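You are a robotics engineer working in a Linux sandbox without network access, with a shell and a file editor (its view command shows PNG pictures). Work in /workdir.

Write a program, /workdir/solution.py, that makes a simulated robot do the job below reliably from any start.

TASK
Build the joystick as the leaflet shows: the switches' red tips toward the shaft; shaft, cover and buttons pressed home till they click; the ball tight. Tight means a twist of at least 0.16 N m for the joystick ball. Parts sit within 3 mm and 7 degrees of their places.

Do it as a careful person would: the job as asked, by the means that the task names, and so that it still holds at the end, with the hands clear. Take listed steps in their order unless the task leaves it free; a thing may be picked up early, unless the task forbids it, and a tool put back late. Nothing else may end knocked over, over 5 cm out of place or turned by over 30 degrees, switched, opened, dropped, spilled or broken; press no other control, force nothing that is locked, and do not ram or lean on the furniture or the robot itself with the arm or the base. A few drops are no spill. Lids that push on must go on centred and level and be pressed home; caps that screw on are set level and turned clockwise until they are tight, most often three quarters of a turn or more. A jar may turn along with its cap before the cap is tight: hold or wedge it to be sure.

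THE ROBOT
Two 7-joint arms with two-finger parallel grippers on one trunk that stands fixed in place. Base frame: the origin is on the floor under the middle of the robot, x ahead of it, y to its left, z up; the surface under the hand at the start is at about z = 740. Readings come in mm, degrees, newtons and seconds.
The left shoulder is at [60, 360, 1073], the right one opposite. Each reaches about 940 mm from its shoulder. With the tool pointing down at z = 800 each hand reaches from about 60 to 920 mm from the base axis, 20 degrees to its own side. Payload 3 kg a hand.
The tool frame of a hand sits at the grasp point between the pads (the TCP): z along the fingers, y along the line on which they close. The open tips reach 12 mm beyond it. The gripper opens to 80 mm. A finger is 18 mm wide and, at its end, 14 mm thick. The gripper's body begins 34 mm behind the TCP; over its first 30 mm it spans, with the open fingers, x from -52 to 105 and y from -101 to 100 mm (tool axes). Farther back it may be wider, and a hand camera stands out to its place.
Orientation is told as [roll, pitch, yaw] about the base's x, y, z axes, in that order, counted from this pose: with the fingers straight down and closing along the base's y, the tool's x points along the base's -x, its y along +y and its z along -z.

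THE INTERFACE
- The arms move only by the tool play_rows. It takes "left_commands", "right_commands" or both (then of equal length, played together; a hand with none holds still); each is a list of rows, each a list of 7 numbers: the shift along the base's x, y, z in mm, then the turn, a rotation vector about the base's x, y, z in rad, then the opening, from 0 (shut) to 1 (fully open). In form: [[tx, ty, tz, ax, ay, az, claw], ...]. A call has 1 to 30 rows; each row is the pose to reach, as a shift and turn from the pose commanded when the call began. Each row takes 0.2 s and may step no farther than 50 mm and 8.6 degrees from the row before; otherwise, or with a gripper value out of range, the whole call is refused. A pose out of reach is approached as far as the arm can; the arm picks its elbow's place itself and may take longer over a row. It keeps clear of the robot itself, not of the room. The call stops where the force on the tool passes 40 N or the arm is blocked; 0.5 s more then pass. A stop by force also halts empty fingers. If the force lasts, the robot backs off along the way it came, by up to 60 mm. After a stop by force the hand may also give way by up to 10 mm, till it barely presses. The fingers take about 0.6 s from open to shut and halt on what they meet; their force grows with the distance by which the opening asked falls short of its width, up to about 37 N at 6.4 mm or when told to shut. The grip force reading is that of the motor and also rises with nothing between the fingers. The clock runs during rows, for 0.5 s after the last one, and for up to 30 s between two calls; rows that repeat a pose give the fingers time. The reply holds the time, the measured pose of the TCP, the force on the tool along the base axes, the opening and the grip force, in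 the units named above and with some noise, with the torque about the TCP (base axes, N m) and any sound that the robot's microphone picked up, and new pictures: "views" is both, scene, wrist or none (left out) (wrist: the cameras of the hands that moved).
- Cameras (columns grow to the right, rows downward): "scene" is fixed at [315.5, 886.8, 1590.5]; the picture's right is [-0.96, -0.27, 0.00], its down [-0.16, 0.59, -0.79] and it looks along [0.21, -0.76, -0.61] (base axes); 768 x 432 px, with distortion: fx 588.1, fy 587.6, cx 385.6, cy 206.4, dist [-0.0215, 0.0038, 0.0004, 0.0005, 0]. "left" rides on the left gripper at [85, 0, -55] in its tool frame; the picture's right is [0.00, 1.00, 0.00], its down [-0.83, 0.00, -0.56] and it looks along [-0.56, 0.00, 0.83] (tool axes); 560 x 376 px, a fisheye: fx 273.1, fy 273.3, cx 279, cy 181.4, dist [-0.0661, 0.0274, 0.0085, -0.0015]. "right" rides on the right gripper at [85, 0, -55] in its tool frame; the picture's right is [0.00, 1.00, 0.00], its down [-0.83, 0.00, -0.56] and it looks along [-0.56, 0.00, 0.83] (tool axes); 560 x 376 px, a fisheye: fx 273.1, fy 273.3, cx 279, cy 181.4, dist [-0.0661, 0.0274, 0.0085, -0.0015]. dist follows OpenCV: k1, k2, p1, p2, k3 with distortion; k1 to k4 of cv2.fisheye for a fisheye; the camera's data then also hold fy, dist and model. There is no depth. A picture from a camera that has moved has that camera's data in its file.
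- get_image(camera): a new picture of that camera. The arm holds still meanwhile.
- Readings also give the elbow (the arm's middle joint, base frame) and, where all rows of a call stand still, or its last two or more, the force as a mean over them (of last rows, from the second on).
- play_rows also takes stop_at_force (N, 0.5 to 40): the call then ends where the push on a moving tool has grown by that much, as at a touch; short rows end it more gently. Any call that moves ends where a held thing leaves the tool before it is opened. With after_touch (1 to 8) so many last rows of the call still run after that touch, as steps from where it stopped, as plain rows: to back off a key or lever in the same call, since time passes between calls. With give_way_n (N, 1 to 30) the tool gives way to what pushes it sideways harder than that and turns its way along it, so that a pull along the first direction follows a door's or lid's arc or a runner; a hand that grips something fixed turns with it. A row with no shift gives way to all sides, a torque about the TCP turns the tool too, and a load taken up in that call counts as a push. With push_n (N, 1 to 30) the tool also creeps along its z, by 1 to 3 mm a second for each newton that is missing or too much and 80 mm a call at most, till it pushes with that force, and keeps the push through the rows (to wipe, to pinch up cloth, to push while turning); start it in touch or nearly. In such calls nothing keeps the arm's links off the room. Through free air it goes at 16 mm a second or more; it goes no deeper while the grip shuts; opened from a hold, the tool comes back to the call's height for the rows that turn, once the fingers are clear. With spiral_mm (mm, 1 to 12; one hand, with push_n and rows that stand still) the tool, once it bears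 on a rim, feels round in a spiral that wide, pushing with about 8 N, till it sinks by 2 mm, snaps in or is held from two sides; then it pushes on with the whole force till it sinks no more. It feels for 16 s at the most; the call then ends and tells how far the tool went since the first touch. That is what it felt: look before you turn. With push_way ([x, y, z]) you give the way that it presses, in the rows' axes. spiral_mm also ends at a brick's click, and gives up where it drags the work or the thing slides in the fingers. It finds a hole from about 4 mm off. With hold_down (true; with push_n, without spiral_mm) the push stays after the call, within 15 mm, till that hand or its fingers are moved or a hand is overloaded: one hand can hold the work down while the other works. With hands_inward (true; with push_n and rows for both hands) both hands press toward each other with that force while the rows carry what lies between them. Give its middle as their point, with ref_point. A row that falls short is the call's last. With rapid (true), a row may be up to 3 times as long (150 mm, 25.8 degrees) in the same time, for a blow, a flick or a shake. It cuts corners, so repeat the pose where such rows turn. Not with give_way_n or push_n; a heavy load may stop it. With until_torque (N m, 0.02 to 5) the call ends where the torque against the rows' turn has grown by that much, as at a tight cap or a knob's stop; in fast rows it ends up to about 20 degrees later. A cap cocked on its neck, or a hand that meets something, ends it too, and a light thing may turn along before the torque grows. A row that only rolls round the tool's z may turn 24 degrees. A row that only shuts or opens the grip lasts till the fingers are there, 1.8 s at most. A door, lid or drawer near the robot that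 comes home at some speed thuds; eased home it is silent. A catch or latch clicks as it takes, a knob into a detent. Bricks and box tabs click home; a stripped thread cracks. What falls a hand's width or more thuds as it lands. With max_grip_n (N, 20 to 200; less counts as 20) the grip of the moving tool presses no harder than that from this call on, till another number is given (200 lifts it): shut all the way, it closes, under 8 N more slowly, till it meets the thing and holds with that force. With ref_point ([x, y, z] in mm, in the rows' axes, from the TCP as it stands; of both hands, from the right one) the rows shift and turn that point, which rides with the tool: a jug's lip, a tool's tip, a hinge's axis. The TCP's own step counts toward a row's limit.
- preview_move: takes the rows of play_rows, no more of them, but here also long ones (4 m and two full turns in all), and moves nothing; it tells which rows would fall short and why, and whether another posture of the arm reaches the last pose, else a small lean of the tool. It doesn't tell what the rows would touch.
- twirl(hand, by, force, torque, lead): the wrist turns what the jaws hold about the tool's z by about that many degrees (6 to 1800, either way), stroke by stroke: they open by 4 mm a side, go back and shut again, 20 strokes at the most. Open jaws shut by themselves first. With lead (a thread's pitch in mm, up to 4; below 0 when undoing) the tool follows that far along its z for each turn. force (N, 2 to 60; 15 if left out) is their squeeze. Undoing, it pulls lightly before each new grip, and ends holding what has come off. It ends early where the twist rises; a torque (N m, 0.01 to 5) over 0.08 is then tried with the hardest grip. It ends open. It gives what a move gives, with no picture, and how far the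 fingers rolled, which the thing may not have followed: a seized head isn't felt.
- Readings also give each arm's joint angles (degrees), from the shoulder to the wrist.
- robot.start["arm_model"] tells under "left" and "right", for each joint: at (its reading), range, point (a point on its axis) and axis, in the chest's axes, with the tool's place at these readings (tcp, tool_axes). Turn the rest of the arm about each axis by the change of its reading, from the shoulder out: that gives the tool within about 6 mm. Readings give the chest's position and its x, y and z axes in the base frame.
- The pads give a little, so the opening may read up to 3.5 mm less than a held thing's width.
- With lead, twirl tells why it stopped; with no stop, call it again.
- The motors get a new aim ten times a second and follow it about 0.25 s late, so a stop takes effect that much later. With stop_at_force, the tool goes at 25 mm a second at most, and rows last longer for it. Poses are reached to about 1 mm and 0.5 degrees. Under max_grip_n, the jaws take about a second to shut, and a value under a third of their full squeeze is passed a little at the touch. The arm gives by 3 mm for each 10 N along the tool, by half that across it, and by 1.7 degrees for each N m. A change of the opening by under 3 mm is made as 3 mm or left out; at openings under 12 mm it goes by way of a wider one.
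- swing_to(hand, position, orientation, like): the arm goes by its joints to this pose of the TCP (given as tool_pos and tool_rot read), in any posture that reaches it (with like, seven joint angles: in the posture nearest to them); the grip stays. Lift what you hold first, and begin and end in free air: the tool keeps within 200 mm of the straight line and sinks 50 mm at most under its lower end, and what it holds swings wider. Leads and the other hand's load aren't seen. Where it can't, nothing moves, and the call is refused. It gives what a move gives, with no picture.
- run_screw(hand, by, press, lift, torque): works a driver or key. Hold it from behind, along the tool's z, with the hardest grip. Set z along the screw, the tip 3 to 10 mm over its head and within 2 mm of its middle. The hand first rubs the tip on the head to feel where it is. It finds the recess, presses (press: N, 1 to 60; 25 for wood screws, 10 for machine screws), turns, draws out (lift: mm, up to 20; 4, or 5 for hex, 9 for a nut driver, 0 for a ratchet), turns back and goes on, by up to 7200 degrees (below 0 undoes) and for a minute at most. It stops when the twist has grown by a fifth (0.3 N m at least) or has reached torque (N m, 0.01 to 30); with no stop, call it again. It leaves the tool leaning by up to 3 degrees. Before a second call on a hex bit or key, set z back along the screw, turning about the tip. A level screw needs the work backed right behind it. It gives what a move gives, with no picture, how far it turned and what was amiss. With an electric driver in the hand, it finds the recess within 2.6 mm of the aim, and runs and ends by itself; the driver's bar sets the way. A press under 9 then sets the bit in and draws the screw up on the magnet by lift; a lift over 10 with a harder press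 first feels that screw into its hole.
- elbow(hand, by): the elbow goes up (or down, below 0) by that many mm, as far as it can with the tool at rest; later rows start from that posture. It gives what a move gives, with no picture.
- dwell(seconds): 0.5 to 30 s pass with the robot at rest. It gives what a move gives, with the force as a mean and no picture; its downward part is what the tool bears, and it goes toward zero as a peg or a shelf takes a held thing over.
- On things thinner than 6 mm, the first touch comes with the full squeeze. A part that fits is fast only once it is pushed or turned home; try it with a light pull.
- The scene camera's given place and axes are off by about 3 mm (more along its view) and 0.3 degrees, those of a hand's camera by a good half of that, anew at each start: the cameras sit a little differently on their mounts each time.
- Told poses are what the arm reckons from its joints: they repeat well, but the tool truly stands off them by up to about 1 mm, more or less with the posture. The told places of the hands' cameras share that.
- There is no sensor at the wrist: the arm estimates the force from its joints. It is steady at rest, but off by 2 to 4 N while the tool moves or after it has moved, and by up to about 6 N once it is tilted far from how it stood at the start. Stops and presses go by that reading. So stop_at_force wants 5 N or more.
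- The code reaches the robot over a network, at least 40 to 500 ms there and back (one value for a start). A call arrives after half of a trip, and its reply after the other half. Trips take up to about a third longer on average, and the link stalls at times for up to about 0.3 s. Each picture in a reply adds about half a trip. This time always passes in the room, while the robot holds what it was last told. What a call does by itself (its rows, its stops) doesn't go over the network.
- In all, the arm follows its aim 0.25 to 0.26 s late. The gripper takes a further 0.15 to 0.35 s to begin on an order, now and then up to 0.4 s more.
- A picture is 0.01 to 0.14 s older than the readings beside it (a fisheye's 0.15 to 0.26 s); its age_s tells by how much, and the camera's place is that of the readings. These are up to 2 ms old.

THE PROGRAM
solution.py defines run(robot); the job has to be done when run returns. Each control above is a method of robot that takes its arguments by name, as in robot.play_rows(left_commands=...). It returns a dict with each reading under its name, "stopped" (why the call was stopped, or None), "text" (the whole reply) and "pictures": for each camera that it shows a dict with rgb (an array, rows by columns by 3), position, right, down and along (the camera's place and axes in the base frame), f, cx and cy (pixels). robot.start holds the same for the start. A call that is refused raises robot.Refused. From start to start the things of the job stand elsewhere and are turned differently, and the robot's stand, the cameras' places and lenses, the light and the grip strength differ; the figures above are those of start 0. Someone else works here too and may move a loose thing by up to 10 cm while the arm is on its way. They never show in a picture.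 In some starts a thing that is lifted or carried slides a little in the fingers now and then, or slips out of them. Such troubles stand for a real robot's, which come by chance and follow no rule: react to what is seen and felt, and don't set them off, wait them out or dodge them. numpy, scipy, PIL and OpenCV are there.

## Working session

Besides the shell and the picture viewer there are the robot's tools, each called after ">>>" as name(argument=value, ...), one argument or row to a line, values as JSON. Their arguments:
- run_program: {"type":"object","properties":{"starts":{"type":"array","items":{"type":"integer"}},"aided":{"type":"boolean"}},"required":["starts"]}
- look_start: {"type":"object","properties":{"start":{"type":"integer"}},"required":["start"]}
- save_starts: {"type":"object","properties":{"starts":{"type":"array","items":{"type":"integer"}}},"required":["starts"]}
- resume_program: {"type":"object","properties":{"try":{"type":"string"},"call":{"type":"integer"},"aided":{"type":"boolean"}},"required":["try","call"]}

Start 0 reads:
clock: 0.0
left_tool_pos: [515.9, 97.8, 1059.2]
left_tool_rot: [-0.1, 0.0, 0.1]
left_contact_force: [0.0, 0.0, 0.0]
left_moment: [0.0, 0.0, 0.0]
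left_width: 80.1
left_finger_force: 0.1
left_joint angles: [25.0, -3.0, 4.8, 123.9, 0.3, 59.0, 29.7]
left_elbow: [117.1, 326.1, 1393.0]
right_tool_pos: [518.2, -429.0, 1051.7]
right_tool_rot: [0.0, 0.0, 0.1]
right_contact_force: [0.0, 0.0, 0.0]
right_moment: [0.0, 0.0, 0.0]
right_width: 80.1
right_finger_force: 0.1
right_joint angles: [-8.1, -13.1, -0.5, 136.3, -0.1, 56.8, -8.5]
right_elbow: [69.1, -362.0, 1399.0]
chest position: [-0.2, 0.1, 1073.0]
chest axes: [[1.0, 0.0004, 0.0], [-0.0004, 1.0, 0.0], [0.0, 0.0, 1.0]]
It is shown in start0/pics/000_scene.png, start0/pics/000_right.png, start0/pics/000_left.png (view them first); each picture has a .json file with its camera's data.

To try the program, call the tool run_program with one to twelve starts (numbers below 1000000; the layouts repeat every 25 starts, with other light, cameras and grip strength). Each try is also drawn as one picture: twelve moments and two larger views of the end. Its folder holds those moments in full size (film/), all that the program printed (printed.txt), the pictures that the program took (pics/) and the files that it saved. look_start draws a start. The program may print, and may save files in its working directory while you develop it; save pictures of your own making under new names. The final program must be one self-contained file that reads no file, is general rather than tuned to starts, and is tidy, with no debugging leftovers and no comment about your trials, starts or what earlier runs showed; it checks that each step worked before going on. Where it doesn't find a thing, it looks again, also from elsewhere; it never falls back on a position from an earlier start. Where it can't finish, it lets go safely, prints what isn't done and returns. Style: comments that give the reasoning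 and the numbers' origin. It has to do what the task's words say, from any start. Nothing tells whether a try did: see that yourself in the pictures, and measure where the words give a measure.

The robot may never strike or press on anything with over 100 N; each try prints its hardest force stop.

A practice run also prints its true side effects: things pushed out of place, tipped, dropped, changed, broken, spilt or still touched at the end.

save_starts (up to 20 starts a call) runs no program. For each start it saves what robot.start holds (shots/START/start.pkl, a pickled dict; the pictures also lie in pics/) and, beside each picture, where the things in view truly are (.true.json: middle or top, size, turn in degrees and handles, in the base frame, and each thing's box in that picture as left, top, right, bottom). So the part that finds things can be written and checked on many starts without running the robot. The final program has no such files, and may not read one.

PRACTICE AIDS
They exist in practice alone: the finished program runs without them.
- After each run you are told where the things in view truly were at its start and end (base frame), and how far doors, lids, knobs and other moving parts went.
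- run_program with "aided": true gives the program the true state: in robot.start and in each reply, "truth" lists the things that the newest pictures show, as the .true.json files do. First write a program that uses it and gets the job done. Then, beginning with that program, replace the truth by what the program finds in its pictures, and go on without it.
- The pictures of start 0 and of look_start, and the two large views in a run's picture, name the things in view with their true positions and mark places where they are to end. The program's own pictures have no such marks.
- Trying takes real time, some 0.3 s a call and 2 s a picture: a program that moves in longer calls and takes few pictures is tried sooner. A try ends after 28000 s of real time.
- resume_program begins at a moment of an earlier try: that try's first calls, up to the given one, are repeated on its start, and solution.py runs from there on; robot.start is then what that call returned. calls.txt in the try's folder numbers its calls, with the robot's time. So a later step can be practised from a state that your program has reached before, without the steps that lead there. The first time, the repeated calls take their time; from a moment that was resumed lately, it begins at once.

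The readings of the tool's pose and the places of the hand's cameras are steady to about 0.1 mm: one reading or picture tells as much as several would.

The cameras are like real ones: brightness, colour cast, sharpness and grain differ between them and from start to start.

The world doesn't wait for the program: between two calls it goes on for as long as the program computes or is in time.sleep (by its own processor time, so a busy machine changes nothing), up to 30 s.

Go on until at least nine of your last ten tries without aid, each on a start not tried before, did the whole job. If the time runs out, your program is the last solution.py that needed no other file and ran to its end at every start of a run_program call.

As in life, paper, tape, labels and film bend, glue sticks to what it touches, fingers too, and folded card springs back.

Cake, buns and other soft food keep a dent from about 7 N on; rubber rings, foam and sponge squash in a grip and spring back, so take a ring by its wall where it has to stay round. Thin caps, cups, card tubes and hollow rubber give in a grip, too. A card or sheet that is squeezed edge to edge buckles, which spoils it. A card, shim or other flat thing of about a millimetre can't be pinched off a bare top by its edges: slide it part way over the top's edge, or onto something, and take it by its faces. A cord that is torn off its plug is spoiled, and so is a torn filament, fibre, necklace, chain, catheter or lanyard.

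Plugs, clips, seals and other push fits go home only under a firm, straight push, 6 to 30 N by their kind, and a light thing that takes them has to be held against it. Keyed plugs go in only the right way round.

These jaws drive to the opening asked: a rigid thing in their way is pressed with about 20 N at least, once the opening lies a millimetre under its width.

```bash
cd /workdir; ls -laR . | head -50; cat start0/pics/*.json; nproc; free -g; python3 -V; pip list 2>/dev/null
```

```text
.:
total 16
drwxr-xr-x  4 agent agent 4096 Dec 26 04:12 .
drwxr-xr-x 22 root  root  4096 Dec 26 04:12 ..
drwxr-xr-x  2 agent agent 4096 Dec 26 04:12 pics
drwxr-xr-x  3 agent agent 4096 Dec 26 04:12 start0

./pics:
total 8
drwxr-xr-x 2 agent agent 4096 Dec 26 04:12 .
drwxr-xr-x 4 agent agent 4096 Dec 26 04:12 ..

./start0:
total 12
drwxr-xr-x 3 agent agent 4096 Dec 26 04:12 .
drwxr-xr-x 4 agent agent 4096 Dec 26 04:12 ..
drwxr-xr-x 2 agent agent 4096 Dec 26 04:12 pics

./start0/pics:
total 1072
drwxr-xr-x 2 agent agent   4096 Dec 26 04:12 .
drwxr-xr-x 3 agent agent   4096 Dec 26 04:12 ..
-rw-r--r-- 1 agent agent    270 Jan  1  1970 000_left.json
-rw-r--r-- 1 agent agent 360041 Jan  1  1970 000_left.png
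-rw-r--r-- 1 agent agent    269 Jan  1  1970 000_right.json
-rw-r--r-- 1 agent agent 272530 Jan  1  1970 000_right.png
-rw-r--r-- 1 agent agent    275 Jan  1  1970 000_scene.json
-rw-r--r-- 1 agent agent 439741 Jan  1  1970 000_scene.png
{"position": [430.9, 98.1, 1114.9], "right": [-0.0008, 1.0, -0.0004], "down": [0.8272, 0.0009, 0.5619], "along": [0.5619, 0.0001, -0.8272], "f": 273.1, "cx": 279.0, "cy": 181.4, "fy": 273.3, "dist": [-0.0661, 0.0274, 0.0085, -0.0015], "model": "fisheye", "age_s": 0.228}{"position": [433.1, -429.1, 1107.1], "right": [-0.0005, 1.0, 0.0004], "down": [0.8272, 0.0002, 0.562], "along": [0.562, 0.0006, -0.8272], "f": 273.1, "cx": 279.0, "cy": 181.4, "fy": 273.3, "dist": [-0.0661, 0.0274, 0.0085, -0.0015], "model": "fisheye", "age_s": 0.241}{"position": [315.5, 886.8, 1590.5], "right": [-0.9632, -0.2686, 0.0], "down": [-0.1649, 0.5913, -0.7894], "along": [0.2121, -0.7604, -0.6138], "f": 588.1, "cx": 385.6, "cy": 206.4, "fy": 587.6, "dist": [-0.0215, 0.0038, 0.0004, 0.0005, 0], "model": "radial", "age_s": 0.093}2
               total        used        free      shared  buff/cache   available
Mem:               3           0           3           0           0           3
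Swap:              0           0           0
Python 3.13.15
```

View /workdir/start0/pics/000_scene.png

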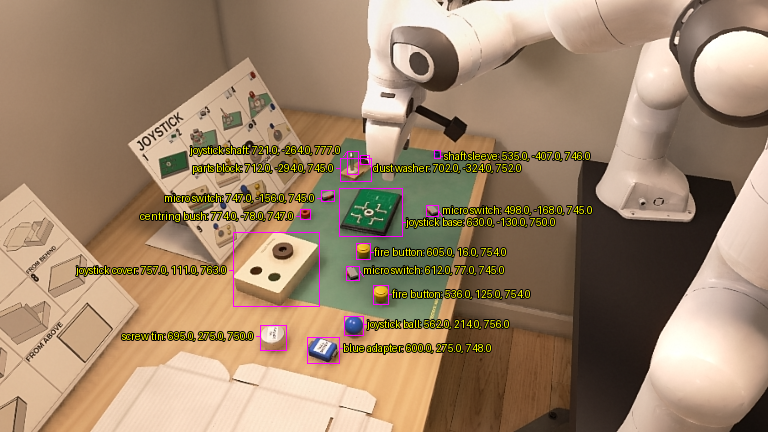

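View /workdir/start0/pics/000_right.png

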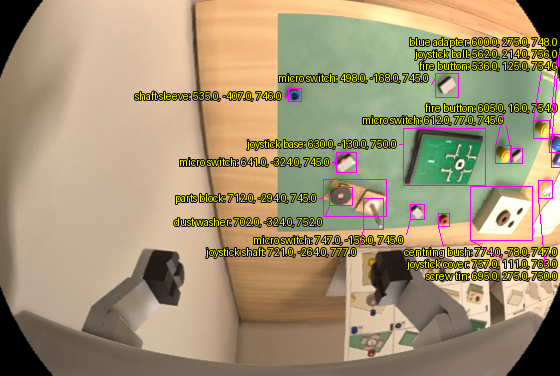

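View /workdir/start0/pics/000_left.png

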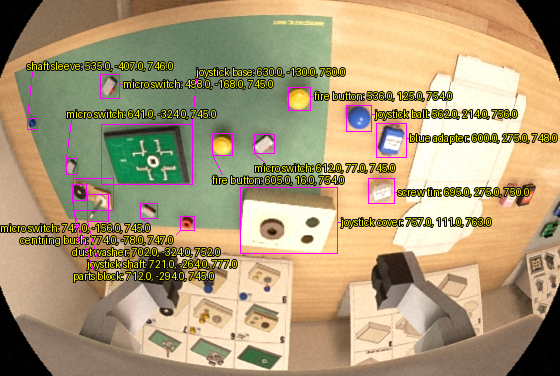

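>>> save_starts(
  starts=[0,1,2,3,4,5,6,7,8,9,10,11,12,13,14,15,16,17,18,19],
)

```text
shots/0: start.pkl, pics/000_scene.true.json, pics/000_right.true.json, pics/000_left.true.json
shots/1: start.pkl, pics/000_scene.true.json, pics/000_right.true.json, pics/000_left.true.json
shots/2: start.pkl, pics/000_scene.true.json, pics/000_right.true.json, pics/000_left.true.json
shots/3: start.pkl, pics/000_scene.true.json, pics/000_right.true.json, pics/000_left.true.json
shots/4: start.pkl, pics/000_scene.true.json, pics/000_right.true.json, pics/000_left.true.json
shots/5: start.pkl, pics/000_scene.true.json, pics/000_right.true.json, pics/000_left.true.json
shots/6: start.pkl, pics/000_scene.true.json, pics/000_right.true.json, pics/000_left.true.json
shots/7: start.pkl, pics/000_scene.true.json, pics/000_right.true.json, pics/000_left.true.json
shots/8: start.pkl, pics/000_scene.true.json, pics/000_right.true.json, pics/000_left.true.json
shots/9: start.pkl, pics/000_scene.true.json, pics/000_right.true.json, pics/000_left.true.json
shots/10: start.pkl, pics/000_scene.true.json, pics/000_right.true.json, pics/000_left.true.json
shots/11: start.pkl, pics/000_scene.true.json, pics/000_right.true.json, pics/000_left.true.json
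shots/12: start.pkl, pics/000_scene.true.json, pics/000_right.true.json, pics/000_left.true.json
shots/13: start.pkl, pics/000_scene.true.json, pics/000_right.true.json, pics/000_left.true.json
shots/14: start.pkl, pics/000_scene.true.json, pics/000_right.true.json, pics/000_left.true.json
shots/15: start.pkl, pics/000_scene.true.json, pics/000_right.true.json, pics/000_left.true.json
shots/16: start.pkl, pics/000_scene.true.json, pics/000_right.true.json, pics/000_left.true.json
shots/17: start.pkl, pics/000_scene.true.json, pics/000_right.true.json, pics/000_left.true.json
shots/18: start.pkl, pics/000_scene.true.json, pics/000_right.true.json, pics/000_left.true.json
shots/19: start.pkl, pics/000_scene.true.json, pics/000_right.true.json, pics/000_left.true.json
```

>>> look_start(
  start=1,
)

```text
clock: 0.0
left_tool_pos: [483.6, -39.0, 998.2]
left_tool_rot: [0.0, 0.0, 0.0]
left_contact_force: [0.0, 0.0, 0.0]
left_moment: [0.0, 0.0, 0.0]
left_width: 80.1
left_finger_force: 0.1
left_joint angles: [38.6, 10.2, 4.9, 116.6, -1.1, 53.2, 44.1]
left_elbow: [163.0, 268.8, 1368.9]
right_tool_pos: [415.6, -486.3, 1077.9]
right_tool_rot: [0.0, 0.0, 0.0]
right_contact_force: [0.0, 0.0, 0.0]
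right_moment: [0.0, 0.0, 0.0]
right_width: 80.1
right_finger_force: 0.0
right_joint angles: [-20.9, -30.6, 1.2, 147.8, 0.7, 62.8, -20.2]
right_elbow: [-23.1, -325.8, 1386.9]
chest position: [0.2, -0.1, 1073.0]
chest axes: [[1.0, 0.0004, 0.0], [-0.0004, 1.0, 0.0], [0.0, 0.0, 1.0]]
pictures: runs/002_start1/pics/000_scene.png, runs/002_start1/pics/000_right.png, runs/002_start1/pics/000_left.png
```

```bash
cd /workdir; ls -R shots/0 runs; cat shots/0/pics/000_scene.true.json; echo; python3 -c "
import pickle
d=pickle.load(open('shots/0/start.pkl','rb'))
for k,v in d.items():
    if k=='pictures':
        for c,p in v.items(): print(c,{a:(b if a!='rgb' else b.shape) for a,b in p.items()})
    else: print(k,repr(v))
import numpy,scipy,cv2,PIL
print(numpy.__version__,scipy.__version__,cv2.__version__,PIL.__version__)
"; python3 -c "import torch" ; python3 -c "import sklearn"; python3 -c "import matplotlib"; which gcc g++ cc
```

```text
runs:
002_start1

runs/002_start1:
pics

runs/002_start1/pics:
000_left.json
000_left.png
000_right.json
000_right.png
000_scene.json
000_scene.png

shots/0:
pics
start.pkl

shots/0/pics:
000_left.json
000_left.png
000_left.true.json
000_right.json
000_right.png
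000_right.true.json
000_scene.json
000_scene.png
000_scene.true.json
{"time_s": 0.0, "things": [{"name": "micro switch", "centre": [641.0, -324.0, 745.0], "size": [28.0, 19.0, 11.0], "yaw": 133.0, "tilt": 0, "foot_top_z": [740.0, 751.0]}, {"name": "micro switch", "centre": [498.0, -168.0, 745.0], "size": [28.0, 19.0, 11.0], "yaw": -47.0, "tilt": 0, "foot_top_z": [740.0, 751.0], "box": [426, 205, 438, 216]}, {"name": "micro switch", "centre": [612.0, 77.0, 745.0], "size": [28.0, 19.0, 11.0], "yaw": -50.0, "tilt": 0, "foot_top_z": [740.0, 751.0], "box": [346, 266, 359, 280]}, {"name": "micro switch", "centre": [747.0, -156.0, 745.0], "size": [28.0, 19.0, 11.0], "yaw": 49.0, "tilt": 0, "foot_top_z": [740.0, 751.0], "box": [321, 190, 334, 201]}, {"name": "centring bush", "centre": [774.0, -78.0, 747.0], "size": [20.0, 20.0, 14.0], "yaw": -137.0, "tilt": 0, "foot_top_z": [740.0, 753.0], "box": [300, 209, 310, 219]}, {"name": "dust washer", "centre": [702.0, -324.0, 752.0], "size": [35.0, 35.0, 3.0], "yaw": -108.0, "tilt": 0, "foot_top_z": [751.0, 754.0], "box": [360, 155, 369, 164]}, {"name": "shaft sleeve", "centre": [535.0, -407.0, 746.0], "size": [15.0, 15.0, 12.0], "yaw": 177.0, "tilt": 0, "foot_top_z": [740.0, 752.0], "box": [434, 150, 440, 158]}, {"name": "joystick shaft", "centre": [721.0, -264.0, 777.0], "size": [28.0, 28.0, 64.0], "yaw": -108.0, "tilt": 0, "foot_top_z": [744.0, 809.0], "box": [347, 151, 358, 174]}, {"name": "joystick cover", "centre": [757.0, 111.0, 763.0], "size": [152.0, 106.0, 47.0], "yaw": 81.0, "tilt": 0, "foot_top_z": [740.0, 787.0], "box": [233, 232, 319, 306]}, {"name": "fire button", "centre": [605.0, 16.0, 754.0], "size": [29.0, 29.0, 28.0], "yaw": -77.0, "tilt": 0, "foot_top_z": [740.0, 768.0], "box": [356, 243, 370, 259]}, {"name": "fire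 button", "centre": [536.0, 125.0, 754.0], "size": [29.0, 29.0, 28.0], "yaw": 123.0, "tilt": 0, "foot_top_z": [740.0, 768.0], "box": [373, 285, 388, 304]}, {"name": "joystick ball", "centre": [562.0, 214.0, 756.0], "size": [35.0, 35.0, 33.0], "yaw": 61.0, "tilt": 0, "foot_top_z": [740.0, 773.0], "box": [344, 316, 363, 335]}, {"name": "blue adapter", "centre": [600.0, 275.0, 748.0], "size": [34.0, 54.0, 17.0], "yaw": -98.0, "tilt": 0, "foot_top_z": [740.0, 757.0], "box": [307, 337, 339, 363]}, {"name": "parts block", "centre": [712.0, -294.0, 745.0], "size": [107.0, 44.0, 11.0], "yaw": -108.0, "tilt": 0, "foot_top_z": [740.0, 751.0], "box": [340, 158, 371, 181]}, {"name": "screw tin", "centre": [695.0, 275.0, 750.0], "size": [44.0, 44.0, 21.0], "yaw": -70.0, "tilt": 0, "foot_top_z": [740.0, 761.0], "box": [260, 325, 286, 350]}, {"name": "joystick base", "centre": [630.0, -130.0, 750.0], "size": [152.0, 106.0, 21.0], "yaw": -90.0, "tilt": 0, "foot_top_z": [740.0, 761.0], "box": [339, 188, 402, 236]}]}
stopped None
text 'clock: 0.0\nleft_tool_pos: [515.9, 97.8, 1059.2]\nleft_tool_rot: [-0.1, 0.0, 0.1]\nleft_contact_force: [0.0, 0.0, 0.0]\nleft_moment: [0.0, 0.0, 0.0]\nleft_width: 80.1\nleft_finger_force: 0.1\nleft_joint angles: [25.0, -3.0, 4.8, 123.9, 0.3, 59.0, 29.7]\nleft_elbow: [117.1, 326.1, 1393.0]\nright_tool_pos: [518.2, -429.0, 1051.7]\nright_tool_rot: [0.0, 0.0, 0.1]\nright_contact_force: [0.0, 0.0, 0.0]\nright_moment: [0.0, 0.0, 0.0]\nright_width: 80.1\nright_finger_force: 0.1\nright_joint angles: [-8.1, -13.1, -0.5, 136.3, -0.1, 56.8, -8.5]\nright_elbow: [69.1, -362.0, 1399.0]\nchest position: [-0.2, 0.1, 1073.0]\nchest axes: [[1.0, 0.0004, 0.0], [-0.0004, 1.0, 0.0], [0.0, 0.0, 1.0]]'
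clock 0.0
left_tool_pos [515.9, 97.8, 1059.2]
left_tool_rot [-0.1, 0.0, 0.1]
left_contact_force [0.0, 0.0, 0.0]
left_moment [0.0, 0.0, 0.0]
left_width 80.1
left_finger_force 0.1
left_joint angles [25.0, -3.0, 4.8, 123.9, 0.3, 59.0, 29.7]
left_elbow [117.1, 326.1, 1393.0]
right_tool_pos [518.2, -429.0, 1051.7]
right_tool_rot [0.0, 0.0, 0.1]
right_contact_force [0.0, 0.0, 0.0]
right_moment [0.0, 0.0, 0.0]
right_width 80.1
right_finger_force 0.1
right_joint angles [-8.1, -13.1, -0.5, 136.3, -0.1, 56.8, -8.5]
right_elbow [69.1, -362.0, 1399.0]
chest position [-0.2, 0.1, 1073.0]
chest axes [[1.0, 0.0004, 0.0], [-0.0004, 1.0, 0.0], [0.0, 0.0, 1.0]]
scene {'position': array([ 315.5,  886.8, 1590.5]), 'right': array([-0.9632, -0.2686,  0.    ]), 'down': array([-0.1649,  0.5913, -0.7894]), 'along': array([ 0.2121, -0.7604, -0.6138]), 'f': 588.1, 'cx': 385.6, 'cy': 206.4, 'fy': 587.6, 'dist': array([-0.0215,  0.0038,  0.0004,  0.0005,  0.    ]), 'model': 'radial', 'age_s': 0.093, 'rgb': (432, 768, 3)}
right {'position': array([ 433.1, -429.1, 1107.1]), 'right': array([-5.e-04,  1.e+00,  4.e-04]), 'down': array([8.272e-01, 2.000e-04, 5.620e-01]), 'along': array([ 5.620e-01,  6.000e-04, -8.272e-01]), 'f': 273.1, 'cx': 279.0, 'cy': 181.4, 'fy': 273.3, 'dist': array([-0.0661,  0.0274,  0.0085, -0.0015]), 'model': 'fisheye', 'age_s': 0.241, 'rgb': (376, 560, 3)}
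left {'position': array([ 430.9,   98.1, 1114.9]), 'right': array([-8.e-04,  1.e+00, -4.e-04]), 'down': array([0.8272, 0.0009, 0.5619]), 'along': array([ 5.619e-01,  1.000e-04, -8.272e-01]), 'f': 273.1, 'cx': 279.0, 'cy': 181.4, 'fy': 273.3, 'dist': array([-0.0661,  0.0274,  0.0085, -0.0015]), 'model': 'fisheye', 'age_s': 0.228, 'rgb': (376, 560, 3)}
arm_model {'left': {'at': [25.01, -2.97, 4.84, 123.87, 0.34, 59.03, 29.7], 'range': [[-164.0, 164.0], [-99.0, 99.0], [-164.0, 164.0], [6.0, 174.0], [-164.0, 164.0], [-33.0, 179.0], [-209.0, 119.0]], 'point': [[60.0, 360.0, 0.0], [60.0, 360.0, 0.0], [45.2, 366.9, 315.6], [116.6, 325.9, 319.8], [439.4, 141.3, 193.3], [439.4, 141.3, 193.3], [515.9, 97.7, 86.4]], 'axis': [[0.0, 0.0, -1.0], [0.4228, 0.9062, 0.0], [0.0469, -0.0219, -0.9987], [0.4976, 0.8674, 0.0044], [-0.7453, 0.425, 0.5138], [0.495, 0.8689, -0.0007], [-0.0004, 0.0011, 1.0]], 'slides': [False, False, False, False, False, False, False], 'tcp': [516.0, 97.6, -13.6], 'tool_axes': [[-1.0, -0.0005, -0.0004], [-0.0005, 1.0, -0.0011], [0.0004, -0.0011, -1.0]]}, 'right': {'at': [-8.11, -13.13, -0.47, 136.28, -0.12, 56.84, -8.54], 'range': [[-164.0, 164.0], [-99.0, 99.0], [-164.0, 164.0], [6.0, 174.0], [-164.0, 164.0], [-33.0, 179.0], [-209.0, 119.0]], 'point': [[60.0, -360.0, 0.0], [60.0, -360.0, 0.0], [-11.1, -349.9, 307.7], [68.4, -361.9, 326.5], [430.9, -416.3, 185.6], [430.9, -416.3, 185.6], [518.0, -429.3, 78.6]], 'axis': [[0.0, 0.0, 1.0], [0.1411, 0.99, 0.0], [-0.2249, 0.0321, 0.9738], [0.1491, 0.9888, 0.0019], [0.8281, -0.1238, -0.5468], [0.148, 0.989, 0.0002], [0.0003, 0.0001, -1.0]], 'slides': [False, False, False, False, False, False, False], 'tcp': [518.0, -429.3, -21.4], 'tool_axes': [[-1.0, -0.0005, -0.0003], [-0.0005, 1.0, 0.0001], [0.0003, 0.0001, -1.0]]}}
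2.3.5 1.16.1 4.12.0 12.3.0Traceback (most recent call last):
  File "<string>", line 1, in <module>
    import torch
ModuleNotFoundError: No module named 'torch'
Traceback (most recent call last):
  File "<string>", line 1, in <module>
    import sklearn
ModuleNotFoundError: No module named 'sklearn'
Traceback (most recent call last):
  File "<string>", line 1, in <module>
    import matplotlib
ModuleNotFoundError: No module named 'matplotlib'
which: no gcc in (/usr/local/sbin:/usr/local/bin:/usr/sbin:/usr/bin:/sbin:/bin)
which: no g++ in (/usr/local/sbin:/usr/local/bin:/usr/sbin:/usr/bin:/sbin:/bin)
which: no cc in (/usr/local/sbin:/usr/local/bin:/usr/sbin:/usr/bin:/sbin:/bin)
```

View /workdir/runs/002_start1/pics/000_scene.png

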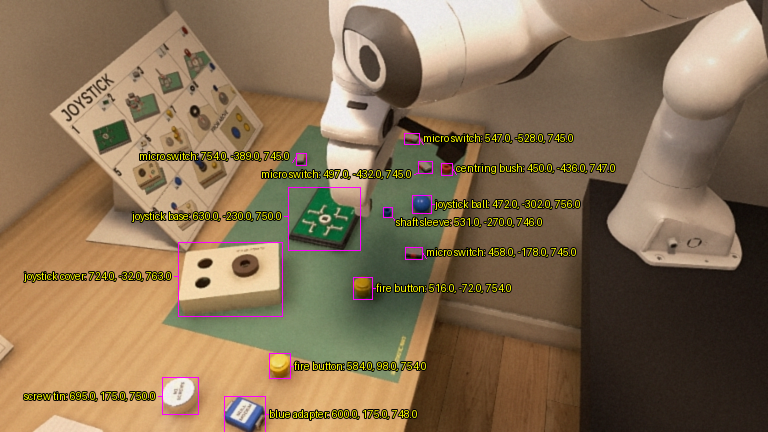

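View /workdir/shots/0/pics/000_scene.png

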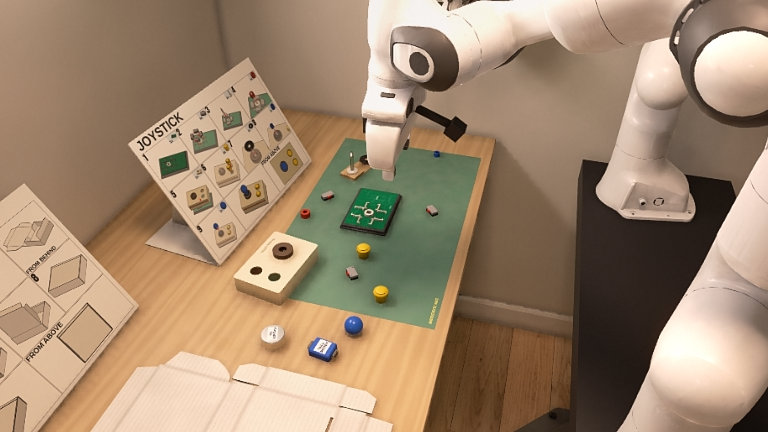

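>>> save_starts(
  starts=[20,21,22,23,24],
)

```text
shots/20: start.pkl, pics/000_scene.true.json, pics/000_right.true.json, pics/000_left.true.json
shots/21: start.pkl, pics/000_scene.true.json, pics/000_right.true.json, pics/000_left.true.json
shots/22: start.pkl, pics/000_scene.true.json, pics/000_right.true.json, pics/000_left.true.json
shots/23: start.pkl, pics/000_scene.true.json, pics/000_right.true.json, pics/000_left.true.json
shots/24: start.pkl, pics/000_scene.true.json, pics/000_right.true.json, pics/000_left.true.json
```

```bash
cd /workdir; cat > lay.py <<'E'
import json,pickle,glob
for s in range(25):
    try: d=pickle.load(open(f'shots/{s}/start.pkl','rb'))
    except: continue
    th={}
    for c in ['scene','left','right']:
        for t in json.load(open(f'shots/{s}/pics/000_{c}.true.json'))['things']:
            th[(t['name'],tuple(t['centre']))]=t
    print(s,d['left_tool_pos'],d['right_tool_pos'],d['chest position'],d['pictures']['scene']['position'])
    print('   ',' | '.join(f"{k[0].split()[-1]} {k[1][0]:.0f},{k[1][1]:.0f},{k[1][2]:.0f} y{t['yaw']:.0f}"+(f" t{t['tilt']}" if t['tilt'] else '') for k,t in sorted(th.items())))
E
python3 lay.py
```

```text
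0 [515.9, 97.8, 1059.2] [518.2, -429.0, 1051.7] [-0.2, 0.1, 1073.0] [ 315.5  886.8 1590.5]
    adapter 600,275,748 y-98 | bush 774,-78,747 y-137 | washer 702,-324,752 y-108 | button 536,125,754 y123 | button 605,16,754 y-77 | ball 562,214,756 y61 | base 630,-130,750 y-90 | cover 757,111,763 y81 | shaft 721,-264,777 y-108 | switch 498,-168,745 y-47 | switch 612,77,745 y-50 | switch 641,-324,745 y133 | switch 747,-156,745 y49 | block 712,-294,745 y-108 | tin 695,275,750 y-70 | sleeve 535,-407,746 y177
1 [483.6, -39.0, 998.2] [415.6, -486.3, 1077.9] [0.2, -0.1, 1073.0] [ 324.6  477.8 1413.2]Traceback (most recent call last):
  File "/workdir/lay.py", line 10, in <module>
    print('   ',' | '.join(f"{k[0].split()[-1]} {k[1][0]:.0f},{k[1][1]:.0f},{k[1][2]:.0f} y{t['yaw']:.0f}"+(f" t{t['tilt']}" if t['tilt'] else '') for k,t in sorted(th.items())))
                ~~~~~~~~~~^^^^^^^^^^^^^^^^^^^^^^^^^^^^^^^^^^^^^^^^^^^^^^^^^^^^^^^^^^^^^^^^^^^^^^^^^^^^^^^^^^^^^^^^^^^^^^^^^^^^^^^^^^^^^^^^^^^^^^^^^^^^^^^^^^^^^^^^^^^^^^^^^^^^^^^
  File "/workdir/lay.py", line 10, in <genexpr>
    print('   ',' | '.join(f"{k[0].split()[-1]} {k[1][0]:.0f},{k[1][1]:.0f},{k[1][2]:.0f} y{t['yaw']:.0f}"+(f" t{t['tilt']}" if t['tilt'] else '') for k,t in sorted(th.items())))
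                                                                                            ~^^^^^^^
KeyError: 'yaw'
```

```bash
cd /workdir; sed -i "s/t\['yaw'\]/t.get('yaw',999)/; s/if t\['tilt'\]/if t.get('tilt')/" lay.py; python3 lay.py; cat shots/1/pics/000_right.true.json
```

```text
0 [515.9, 97.8, 1059.2] [518.2, -429.0, 1051.7] [-0.2, 0.1, 1073.0] [ 315.5  886.8 1590.5]
    adapter 600,275,748 y-98 | bush 774,-78,747 y-137 | washer 702,-324,752 y-108 | button 536,125,754 y123 | button 605,16,754 y-77 | ball 562,214,756 y61 | base 630,-130,750 y-90 | cover 757,111,763 y81 | shaft 721,-264,777 y-108 | switch 498,-168,745 y-47 | switch 612,77,745 y-50 | switch 641,-324,745 y133 | switch 747,-156,745 y49 | block 712,-294,745 y-108 | tin 695,275,750 y-70 | sleeve 535,-407,746 y177
1 [483.6, -39.0, 998.2] [415.6, -486.3, 1077.9] [0.2, -0.1, 1073.0] [ 324.6  477.8 1413.2]
    adapter 600,175,748 y-98 | bush 450,-436,747 y-112 | washer 634,-423,752 y-97 | button 516,-72,754 y101 | button 584,98,754 y-107 | ball 472,-302,756 y70 | base 630,-230,750 y-90 | cover 724,-32,763 y25 | shaft 641,-360,777 y-97 | switch 458,-178,745 y8 | switch 497,-432,745 y-42 | switch 547,-528,745 y-7 | switch 754,-389,745 y109 | tin 695,175,750 y-70 | sleeve 531,-270,746 y155 | ear 510,252,741 y999
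2 [515.7, 133.8, 1051.2] [594.2, -350.2, 1008.3] [-0.0, 0.0, 1072.7] [ 371.1  535.1 1461.7]
    adapter 650,275,748 y-98 | bush 657,29,747 y108 | washer 639,-326,752 y-97 | button 502,127,754 y-66 | button 531,-138,754 y114 | ball 575,-257,756 y-15 | base 680,-130,750 y-90 | cover 729,123,763 y-170 | shaft 646,-263,777 y-97 | switch 506,-84,745 y-4 | switch 542,-406,745 y89 | switch 556,-6,745 y140 | switch 583,-178,745 y-65 | block 643,-294,745 y-97 | sleeve 564,-355,746 y-15 | ear 560,352,741 y999
3 [651.8, -11.0, 1071.2] [414.5, -435.8, 985.5] [0.3, 0.1, 1072.9] [ 556.3 -279.4 1776.3]
    adapter 700,125,748 y-98 | bush 572,-248,747 y86 | washer 759,-509,752 y-90 | button 836,-182,754 y-178 | button 855,-243,754 y-179 | ball 612,-439,756 y-66 | cover 796,1,763 y21 | shaft 759,-446,777 y-90 | switch 578,-316,745 y-132 | switch 643,-35,745 y-7 | switch 654,-507,745 y-120 | switch 827,-289,745 y-83 | tin 795,125,750 y-70 | sleeve 850,-361,746 y-73 | ear 610,202,741 y999 | side 708,202,741 y999
4 [607.7, -16.1, 1039.0] [404.8, -458.0, 1078.1] [-0.1, 0.3, 1073.0] [ 365.3 -487.6 1707.2]
    adapter 650,175,748 y-98 | bush 553,-308,747 y143 | washer 629,-470,752 y-113 | button 488,-54,754 y-138 | button 495,39,754 y-5 | ball 506,-148,756 y-139 | base 680,-230,750 y-90 | cover 727,2,763 y-90 | shaft 653,-412,777 y-113 | switch 540,-76,745 y116 | switch 582,-174,745 y-47 | switch 585,-251,745 y-137 | switch 809,-383,745 y120 | tin 745,175,750 y-70 | sleeve 524,-432,746 y165 | ear 560,252,741 y999
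5 [408.3, -40.2, 1072.4] [351.9, -383.0, 1072.4] [0.2, -0.0, 1073.1] [ 101.9  742.2 1592.5]
    adapter 600,175,748 y-98 | bush 446,-422,747 y138 | washer 695,-422,752 y-94 | button 577,-103,754 y99 | button 671,-102,754 y35 | ball 738,-238,756 y36 | base 630,-230,750 y-90 | cover 598,48,763 y-178 | shaft 699,-359,777 y-94 | switch 440,-233,745 y143 | switch 523,-261,745 y-98 | switch 525,-157,745 y131 | switch 740,-508,745 y-44 | sleeve 637,-538,746 y43
6 [542.4, 15.0, 1017.6] [462.5, -350.3, 1075.5] [-0.1, -0.2, 1073.0] [ 182.6  864.2 1504.2]
    adapter 600,175,748 y-98 | bush 791,-201,747 y1 | washer 638,-447,752 y-74 | button 440,30,754 y134 | button 483,-432,754 y51 | ball 681,-87,756 y-1 | cover 560,36,763 y94 | shaft 621,-386,777 y-74 | switch 417,-83,745 y-117 | switch 526,-281,745 y-54 | switch 714,-340,745 y-67 | switch 766,-305,745 y173 | tin 695,175,750 y-70 | sleeve 499,-228,746 y25 | ear 510,252,741 y999 | side 608,252,741 y999
7 [482.8, 49.1, 983.7] [482.5, -393.1, 1047.3] [0.1, -0.1, 1073.1] [ 687.8  618.2 1394.4]
    adapter 750,275,748 y-98 | bush 736,-332,747 y126 | washer 803,-310,752 y-85 | button 643,-39,754 y38 | button 784,1,754 y87 | ball 621,98,756 y-43 | base 780,-130,750 y-90 | cover 840,124,763 y-65 | shaft 798,-247,777 y-85 | switch 593,-246,745 y34 | switch 600,-319,745 y93 | switch 689,-308,745 y-54 | switch 921,-218,745 y121 | sleeve 613,-108,746 y69 | ear 660,352,741 y999
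8 [617.3, -19.6, 1088.1] [366.7, -432.6, 1063.0] [0.1, -0.0, 1072.9] [ 371.8 -250.4 1811.1]
    adapter 600,225,748 y-98 | bush 503,-387,747 y-26 | washer 582,-416,752 y-103 | button 473,-6,754 y2 | button 502,84,754 y-149 | ball 518,-89,756 y50 | base 630,-180,750 y-90 | cover 700,11,763 y-165 | shaft 596,-355,777 y-103 | switch 454,-183,745 y-57 | switch 468,-471,745 y1 | switch 646,-295,745 y118 | switch 778,-397,745 y151 | block 589,-385,745 y-103 | tin 695,225,750 y-70 | sleeve 710,-383,746 y-17
9 [505.0, 137.2, 1007.9] [526.2, -298.0, 1086.5] [-0.2, -0.1, 1073.0] [ 507.8 -180.7 1808.8]
    adapter 750,275,748 y-98 | bush 791,-461,747 y-164 | washer 786,-362,752 y-124 | button 614,-7,754 y-87 | button 884,-68,754 y51 | ball 590,-121,756 y-153 | cover 714,151,763 y-93 | shaft 821,-310,777 y-124 | switch 669,13,745 y-79 | switch 671,-221,745 y-14 | switch 706,-343,745 y-22 | switch 879,-148,745 y-46 | sleeve 585,-253,746 y-149 | wall 613,460,741 y999 | ear 660,352,741 y999 | side 758,352,741 y999
10 [516.8, 16.4, 1011.0] [375.9, -388.1, 1010.5] [-0.1, -0.1, 1073.0] [ 555.4  504.1 1468.4]
    adapter 750,225,748 y-98 | bush 690,-152,747 y150 | washer 849,-407,752 y-124 | button 625,-209,754 y-85 | button 896,-107,754 y153 | ball 606,11,756 y83 | base 780,-180,750 y-90 | cover 792,32,763 y-126 | shaft 884,-355,777 y-124 | switch 573,-256,745 y150 | switch 646,-324,745 y1 | switch 715,-363,745 y-174 | switch 775,-310,745 y151 | sleeve 672,-408,746 y-5 | ear 660,302,741 y999
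11 [645.1, -2.6, 1003.8] [485.8, -477.3, 990.3] [0.0, 0.0, 1072.9] [ 409.1 -326.8 1759.3]
    adapter 650,175,748 y-98 | bush 754,-99,747 y93 | washer 731,-427,752 y-74 | button 498,62,754 y164 | button 586,-228,754 y-180 | ball 502,-162,756 y66 | base 680,-230,750 y-90 | cover 624,22,763 y122 | shaft 713,-367,777 y-74 | switch 571,-100,745 y158 | switch 640,-395,745 y-152 | switch 661,-503,745 y-109 | switch 820,-343,745 y-102 | block 722,-397,745 y-74 | tin 745,175,750 y-70 | sleeve 556,-274,746 y160
12 [481.8, 57.8, 1017.8] [489.4, -354.2, 1025.8] [0.0, 0.0, 1072.9] [ 376.   -89.5 1770.5]
    adapter 600,275,748 y-98 | bush 540,-288,747 y107 | washer 693,-319,752 y-83 | button 473,-82,754 y67 | button 745,-84,754 y177 | ball 514,-21,756 y170 | base 630,-130,750 y-90 | cover 634,92,763 y88 | shaft 685,-256,777 y-83 | switch 584,-238,745 y-93 | switch 643,-20,745 y-22 | switch 747,-154,745 y-165 | switch 752,-346,745 y-129 | block 689,-287,745 y-83 | sleeve 536,-168,746 y77 | ear 510,352,741 y999
13 [407.2, 44.6, 1062.0] [404.1, -464.5, 1023.1] [0.1, 0.1, 1073.0] [ 556.4  407.5 1550.5]
    bush 650,-437,747 y-21 | washer 901,-453,752 y-55 | button 617,76,754 y29 | button 692,-87,754 y180 | ball 601,-331,756 y-64 | cover 830,-24,763 y-45 | shaft 866,-401,777 y-55 | switch 579,-146,745 y-53 | switch 670,-252,745 y-55 | switch 735,-339,745 y172 | switch 879,-194,745 y-155 | sleeve 584,-422,746 y-134
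14 [480.4, 66.2, 985.9] [529.1, -300.8, 1053.5] [-0.1, 0.1, 1073.0] [ 528.6 -280.  1788.8]
    adapter 700,175,748 y-98 | bush 575,-474,747 y-100 | washer 831,-469,752 y-65 | button 596,25,754 y76 | button 756,68,754 y83 | ball 860,-131,756 y-79 | base 730,-230,750 y-90 | cover 721,-32,763 y-172 | shaft 805,-412,777 y-65 | switch 606,-31,745 y101 | switch 624,-437,745 y-70 | switch 641,-144,745 y-94 | switch 847,-192,745 y98 | sleeve 637,-188,746 y-25 | ear 610,252,741 y999 | side 708,252,741 y999
15 [521.7, 167.5, 998.0] [561.1, -377.8, 988.8] [-0.0, -0.2, 1072.8] [ 533.4  417.6 1611.3]
    adapter 700,275,748 y-98 | bush 850,-200,747 y-46 | washer 747,-352,752 y-92 | button 544,-95,754 y-34 | button 744,212,754 y-31 | ball 606,99,756 y59 | cover 814,61,763 y85 | shaft 749,-289,777 y-92 | switch 598,-42,745 y-74 | switch 601,-108,745 y38 | switch 694,-469,745 y134 | switch 837,-79,745 y24 | block 748,-321,745 y-92 | sleeve 677,-356,746 y4 | ear 610,352,741 y999 | side 708,352,741 y999
16 [603.0, 14.1, 1048.9] [485.5, -400.8, 1083.3] [-0.1, -0.1, 1073.0] [ 684.4  542.4 1360. ]
    adapter 650,175,748 y-98 | bush 797,-224,747 y167 | washer 783,-436,752 y-87 | button 564,-49,754 y-77 | button 565,28,754 y-37 | ball 625,-20,756 y-55 | cover 778,-11,763 y-116 | shaft 779,-374,777 y-87 | switch 475,-175,745 y116 | switch 482,-316,745 y-165 | switch 595,-453,745 y94 | switch 846,-193,745 y-72 | tin 745,175,750 y-70 | sleeve 582,-232,746 y-178 | ear 560,252,741 y999 | side 658,252,741 y999
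17 [562.5, 108.3, 1087.5] [458.5, -280.9, 986.3] [0.1, 0.2, 1072.9] [ 354.5 -235.6 1741.2]
    adapter 700,275,748 y-98 | bush 821,-141,747 y131 | washer 786,-323,752 y-104 | button 702,59,754 y163 | button 836,-88,754 y20 | ball 631,-96,756 y98 | base 730,-130,750 y-90 | cover 839,88,763 y43 | shaft 801,-261,777 y-104 | switch 518,15,745 y163 | switch 598,-401,745 y134 | switch 617,-264,745 y-4 | switch 640,-14,745 y-79 | block 793,-292,745 y-104 | sleeve 608,-143,746 y52 | ear 610,352,741 y999
18 [628.9, 37.1, 979.7] [499.2, -413.3, 1056.7] [0.1, 0.1, 1073.1] [ 435.8 -356.6 1718.9]
    adapter 650,275,748 y-98 | bush 520,-308,747 y43 | washer 783,-225,752 y-101 | button 568,108,754 y77 | button 583,-298,754 y132 | ball 662,0,756 y-61 | base 680,-130,750 y-90 | cover 765,128,763 y94 | shaft 795,-163,777 y-101 | switch 494,-54,745 y136 | switch 514,-155,745 y-93 | switch 591,-185,745 y-99 | switch 662,-374,745 y130 | block 789,-194,745 y-101 | tin 745,275,750 y-70 | sleeve 811,-373,746 y38
19 [627.9, 109.6, 1057.1] [540.5, -326.1, 990.7] [-0.0, -0.2, 1073.1] [ 514.6 -121.8 1789.1]
    adapter 700,275,748 y-98 | bush 533,-25,747 y-66 | washer 857,-289,752 y-93 | button 604,-19,754 y90 | button 631,137,754 y-134 | ball 554,-243,756 y-141 | base 730,-130,750 y-90 | cover 797,63,763 y-135 | shaft 860,-227,777 y-93 | switch 614,47,745 y86 | switch 626,-202,745 y-131 | switch 633,-332,745 y-134 | switch 817,-350,745 y109 | tin 795,275,750 y-70 | sleeve 691,-372,746 y-113 | ear 610,352,741 y999
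20 [648.0, -44.4, 990.4] [465.8, -414.0, 1081.2] [0.2, 0.0, 1073.1] [ 620.1  859.9 1572.7]
    adapter 650,275,748 y-98 | bush 479,-21,747 y94 | washer 683,-361,752 y-88 | button 516,-80,754 y-64 | button 562,-155,754 y79 | ball 815,75,756 y-147 | base 680,-130,750 y-90 | cover 566,112,763 y-111 | shaft 681,-298,777 y-88 | leaflet 927,-233,873 y-107 | switch 526,-16,745 y70 | switch 536,-377,745 y129 | switch 572,-320,745 y-13 | switch 628,-329,745 y86 | block 682,-329,745 y-88 | sleeve 525,-212,746 y176
21 [408.5, 35.8, 1073.7] [403.5, -366.9, 1049.5] [-0.1, -0.1, 1073.1] [ 223.8  880.4 1499.5]
    bush 563,-232,747 y64 | washer 729,-342,752 y-72 | button 577,24,754 y114 | button 819,-231,754 y-159 | ball 787,-110,756 y-28 | cover 730,61,763 y-88 | shaft 710,-282,777 y-72 | switch 494,-9,745 y-142 | switch 544,-132,745 y-106 | switch 583,-161,745 y95 | switch 629,-327,745 y-170 | block 720,-312,745 y-72 | sleeve 846,-320,746 y-103
22 [515.8, 109.7, 1023.7] [543.4, -416.9, 1012.5] [0.1, -0.1, 1073.1] [ 501.1 -134.4 1758. ]
    adapter 700,275,748 y-98 | bush 524,-82,747 y179 | washer 783,-378,752 y-100 | button 593,-59,754 y52 | button 715,-9,754 y-141 | ball 597,-153,756 y-139 | cover 774,149,763 y-161 | shaft 795,-316,777 y-100 | switch 575,3,745 y-48 | switch 613,58,745 y0 | switch 809,-256,745 y-51 | switch 876,-301,745 y126 | block 789,-347,745 y-100 | sleeve 586,-384,746 y-78 | ear 610,352,741 y999 | side 708,352,741 y999
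23 [543.6, -23.9, 997.9] [459.6, -516.8, 991.4] [-0.1, -0.1, 1073.1] [ 485.9 -313.6 1777.1]
    adapter 700,175,748 y-98 | bush 628,-360,747 y1 | washer 739,-458,752 y-60 | button 543,20,754 y-56 | button 821,-103,754 y-169 | ball 811,-341,756 y2 | base 730,-230,750 y-90 | cover 803,27,763 y114 | shaft 707,-403,777 y-60 | switch 532,-326,745 y122 | switch 554,-212,745 y-95 | switch 592,-266,745 y107 | switch 893,-442,745 y-63 | block 723,-430,745 y-60 | sleeve 558,-402,746 y-149 | ear 610,252,741 y999
24 [480.6, 71.0, 1009.2] [423.1, -368.6, 978.9] [0.0, -0.0, 1072.9] [ 510.9   54.9 1779. ]
    adapter 700,275,748 y-98 | bush 812,-211,747 y-8 | washer 847,-339,752 y-96 | button 612,-226,754 y117 | button 615,136,754 y23 | ball 546,-92,756 y138 | base 730,-130,750 y-90 | cover 753,119,763 y16 | shaft 854,-277,777 y-96 | switch 553,-290,745 y6 | switch 601,-96,745 y92 | switch 663,-7,745 y88 | switch 759,-277,745 y-88 | sleeve 690,-262,746 y153 | ear 610,352,741 y999
{"time_s": 0.0, "things": [{"name": "micro switch", "centre": [497.0, -432.0, 745.0], "size": [28.0, 19.0, 11.0], "yaw": -42.0, "tilt": 0, "foot_top_z": [740.0, 751.0], "box": [303, 117, 324, 138]}, {"name": "micro switch", "centre": [754.0, -389.0, 745.0], "size": [28.0, 19.0, 11.0], "yaw": 109.0, "tilt": 0, "foot_top_z": [740.0, 751.0], "box": [317, 237, 332, 249]}, {"name": "micro switch", "centre": [547.0, -528.0, 745.0], "size": [28.0, 19.0, 11.0], "yaw": -7.0, "tilt": 0, "foot_top_z": [740.0, 751.0], "box": [247, 147, 260, 165]}, {"name": "micro switch", "centre": [458.0, -178.0, 745.0], "size": [28.0, 19.0, 11.0], "yaw": 8.0, "tilt": 0, "foot_top_z": [740.0, 751.0], "box": [444, 106, 459, 126]}, {"name": "centring bush", "centre": [450.0, -436.0, 747.0], "size": [20.0, 20.0, 14.0], "yaw": -112.0, "tilt":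 0, "foot_top_z": [740.0, 753.0], "box": [305, 92, 320, 109]}, {"name": "dust washer", "centre": [634.0, -423.0, 752.0], "size": [35.0, 35.0, 3.0], "yaw": -97.0, "tilt": 0, "foot_top_z": [751.0, 754.0], "box": [303, 192, 324, 209]}, {"name": "shaft sleeve", "centre": [531.0, -270.0, 746.0], "size": [15.0, 15.0, 12.0], "yaw": 155.0, "tilt": 0, "foot_top_z": [740.0, 752.0], "box": [397, 144, 408, 156]}, {"name": "joystick shaft", "centre": [641.0, -360.0, 777.0], "size": [28.0, 28.0, 64.0], "yaw": -97.0, "tilt": 0, "foot_top_z": [744.0, 809.0], "box": [339, 197, 354, 224]}, {"name": "joystick cover", "centre": [724.0, -32.0, 763.0], "size": [152.0, 106.0, 47.0], "yaw": 25.0, "tilt": 0, "foot_top_z": [740.0, 787.0], "box": [440, 194, 488, 259]}, {"name": "fire button", "centre": [516.0, -72.0, 754.0], "size": [29.0, 29.0, 28.0], "yaw": 101.0, "tilt": 0, "foot_top_z": [740.0, 768.0], "box": [477, 143, 492, 160]}, {"name": "fire button", "centre": [584.0, 98.0, 754.0], "size": [29.0, 29.0, 28.0], "yaw": -107.0, "tilt": 0, "foot_top_z": [740.0, 768.0], "box": [512, 172, 524, 186]}, {"name": "joystick ball", "centre": [472.0, -302.0, 756.0], "size": [35.0, 35.0, 33.0], "yaw": 70.0, "tilt": 0, "foot_top_z": [740.0, 773.0], "box": [383, 109, 406, 132]}, {"name": "joystick base", "centre": [630.0, -230.0, 750.0], "size": [152.0, 106.0, 21.0], "yaw": -90.0, "tilt": 0, "foot_top_z": [740.0, 761.0], "box": [368, 172, 445, 217]}, {"name": "blue adapter", "centre": [600.0, 175.0, 748.0], "size": [34.0, 54.0, 17.0], "yaw": -98.0, "tilt": 0, "foot_top_z": [740.0, 757.0], "box": [523, 173, 538, 192]}, {"name": "white kit box right front ear", "centre": [510.0, 252.0, 741.0], "handles": [[490.0, 256.0, 741.0]], "moves": "turns", "axis": [0.0, 1.0, 0.0], "pivot": [538.0, 251.0, 741.0], "now":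 -0.0, "shut_open": [90.0, 0.0], "box": [547, 142, 563, 164]}, {"name": "screw tin", "centre": [695.0, 175.0, 750.0], "size": [44.0, 44.0, 21.0], "yaw": -70.0, "tilt": 0, "foot_top_z": [740.0, 761.0], "box": [509, 203, 523, 220]}]}
```

```bash
cd /workdir; grep -ho '{"name": "[^"]*leaflet[^}]*}' shots/*/pics/*.true.json; python3 - <<'E'
import cv2,numpy as np
ims=[cv2.resize(cv2.imread(f'shots/{s}/pics/000_scene.png'),(480,270),interpolation=cv2.INTER_AREA) for s in range(1,17)]
cv2.imwrite('/workdir/m.png',np.vstack([np.hstack(ims[i*4:i*4+4]) for i in range(4)]))
E
```

```text
{"name": "leaflet", "centre": [927.0, -233.0, 873.0], "size": [420.0, 193.0, 265.0], "yaw": -107.0, "tilt": 0, "foot_top_z": [740.0, 1005.0], "box": [16, 183, 304, 367]}
{"name": "leaflet", "centre": [927.0, -233.0, 873.0], "size": [420.0, 193.0, 265.0], "yaw": -107.0, "tilt": 0, "foot_top_z": [740.0, 1005.0], "box": [257, 225, 446, 371]}
{"name": "leaflet", "centre": [927.0, -233.0, 873.0], "size": [420.0, 193.0, 265.0], "yaw": -107.0, "tilt": 0, "foot_top_z": [740.0, 1005.0], "box": [135, 54, 311, 269]}
```

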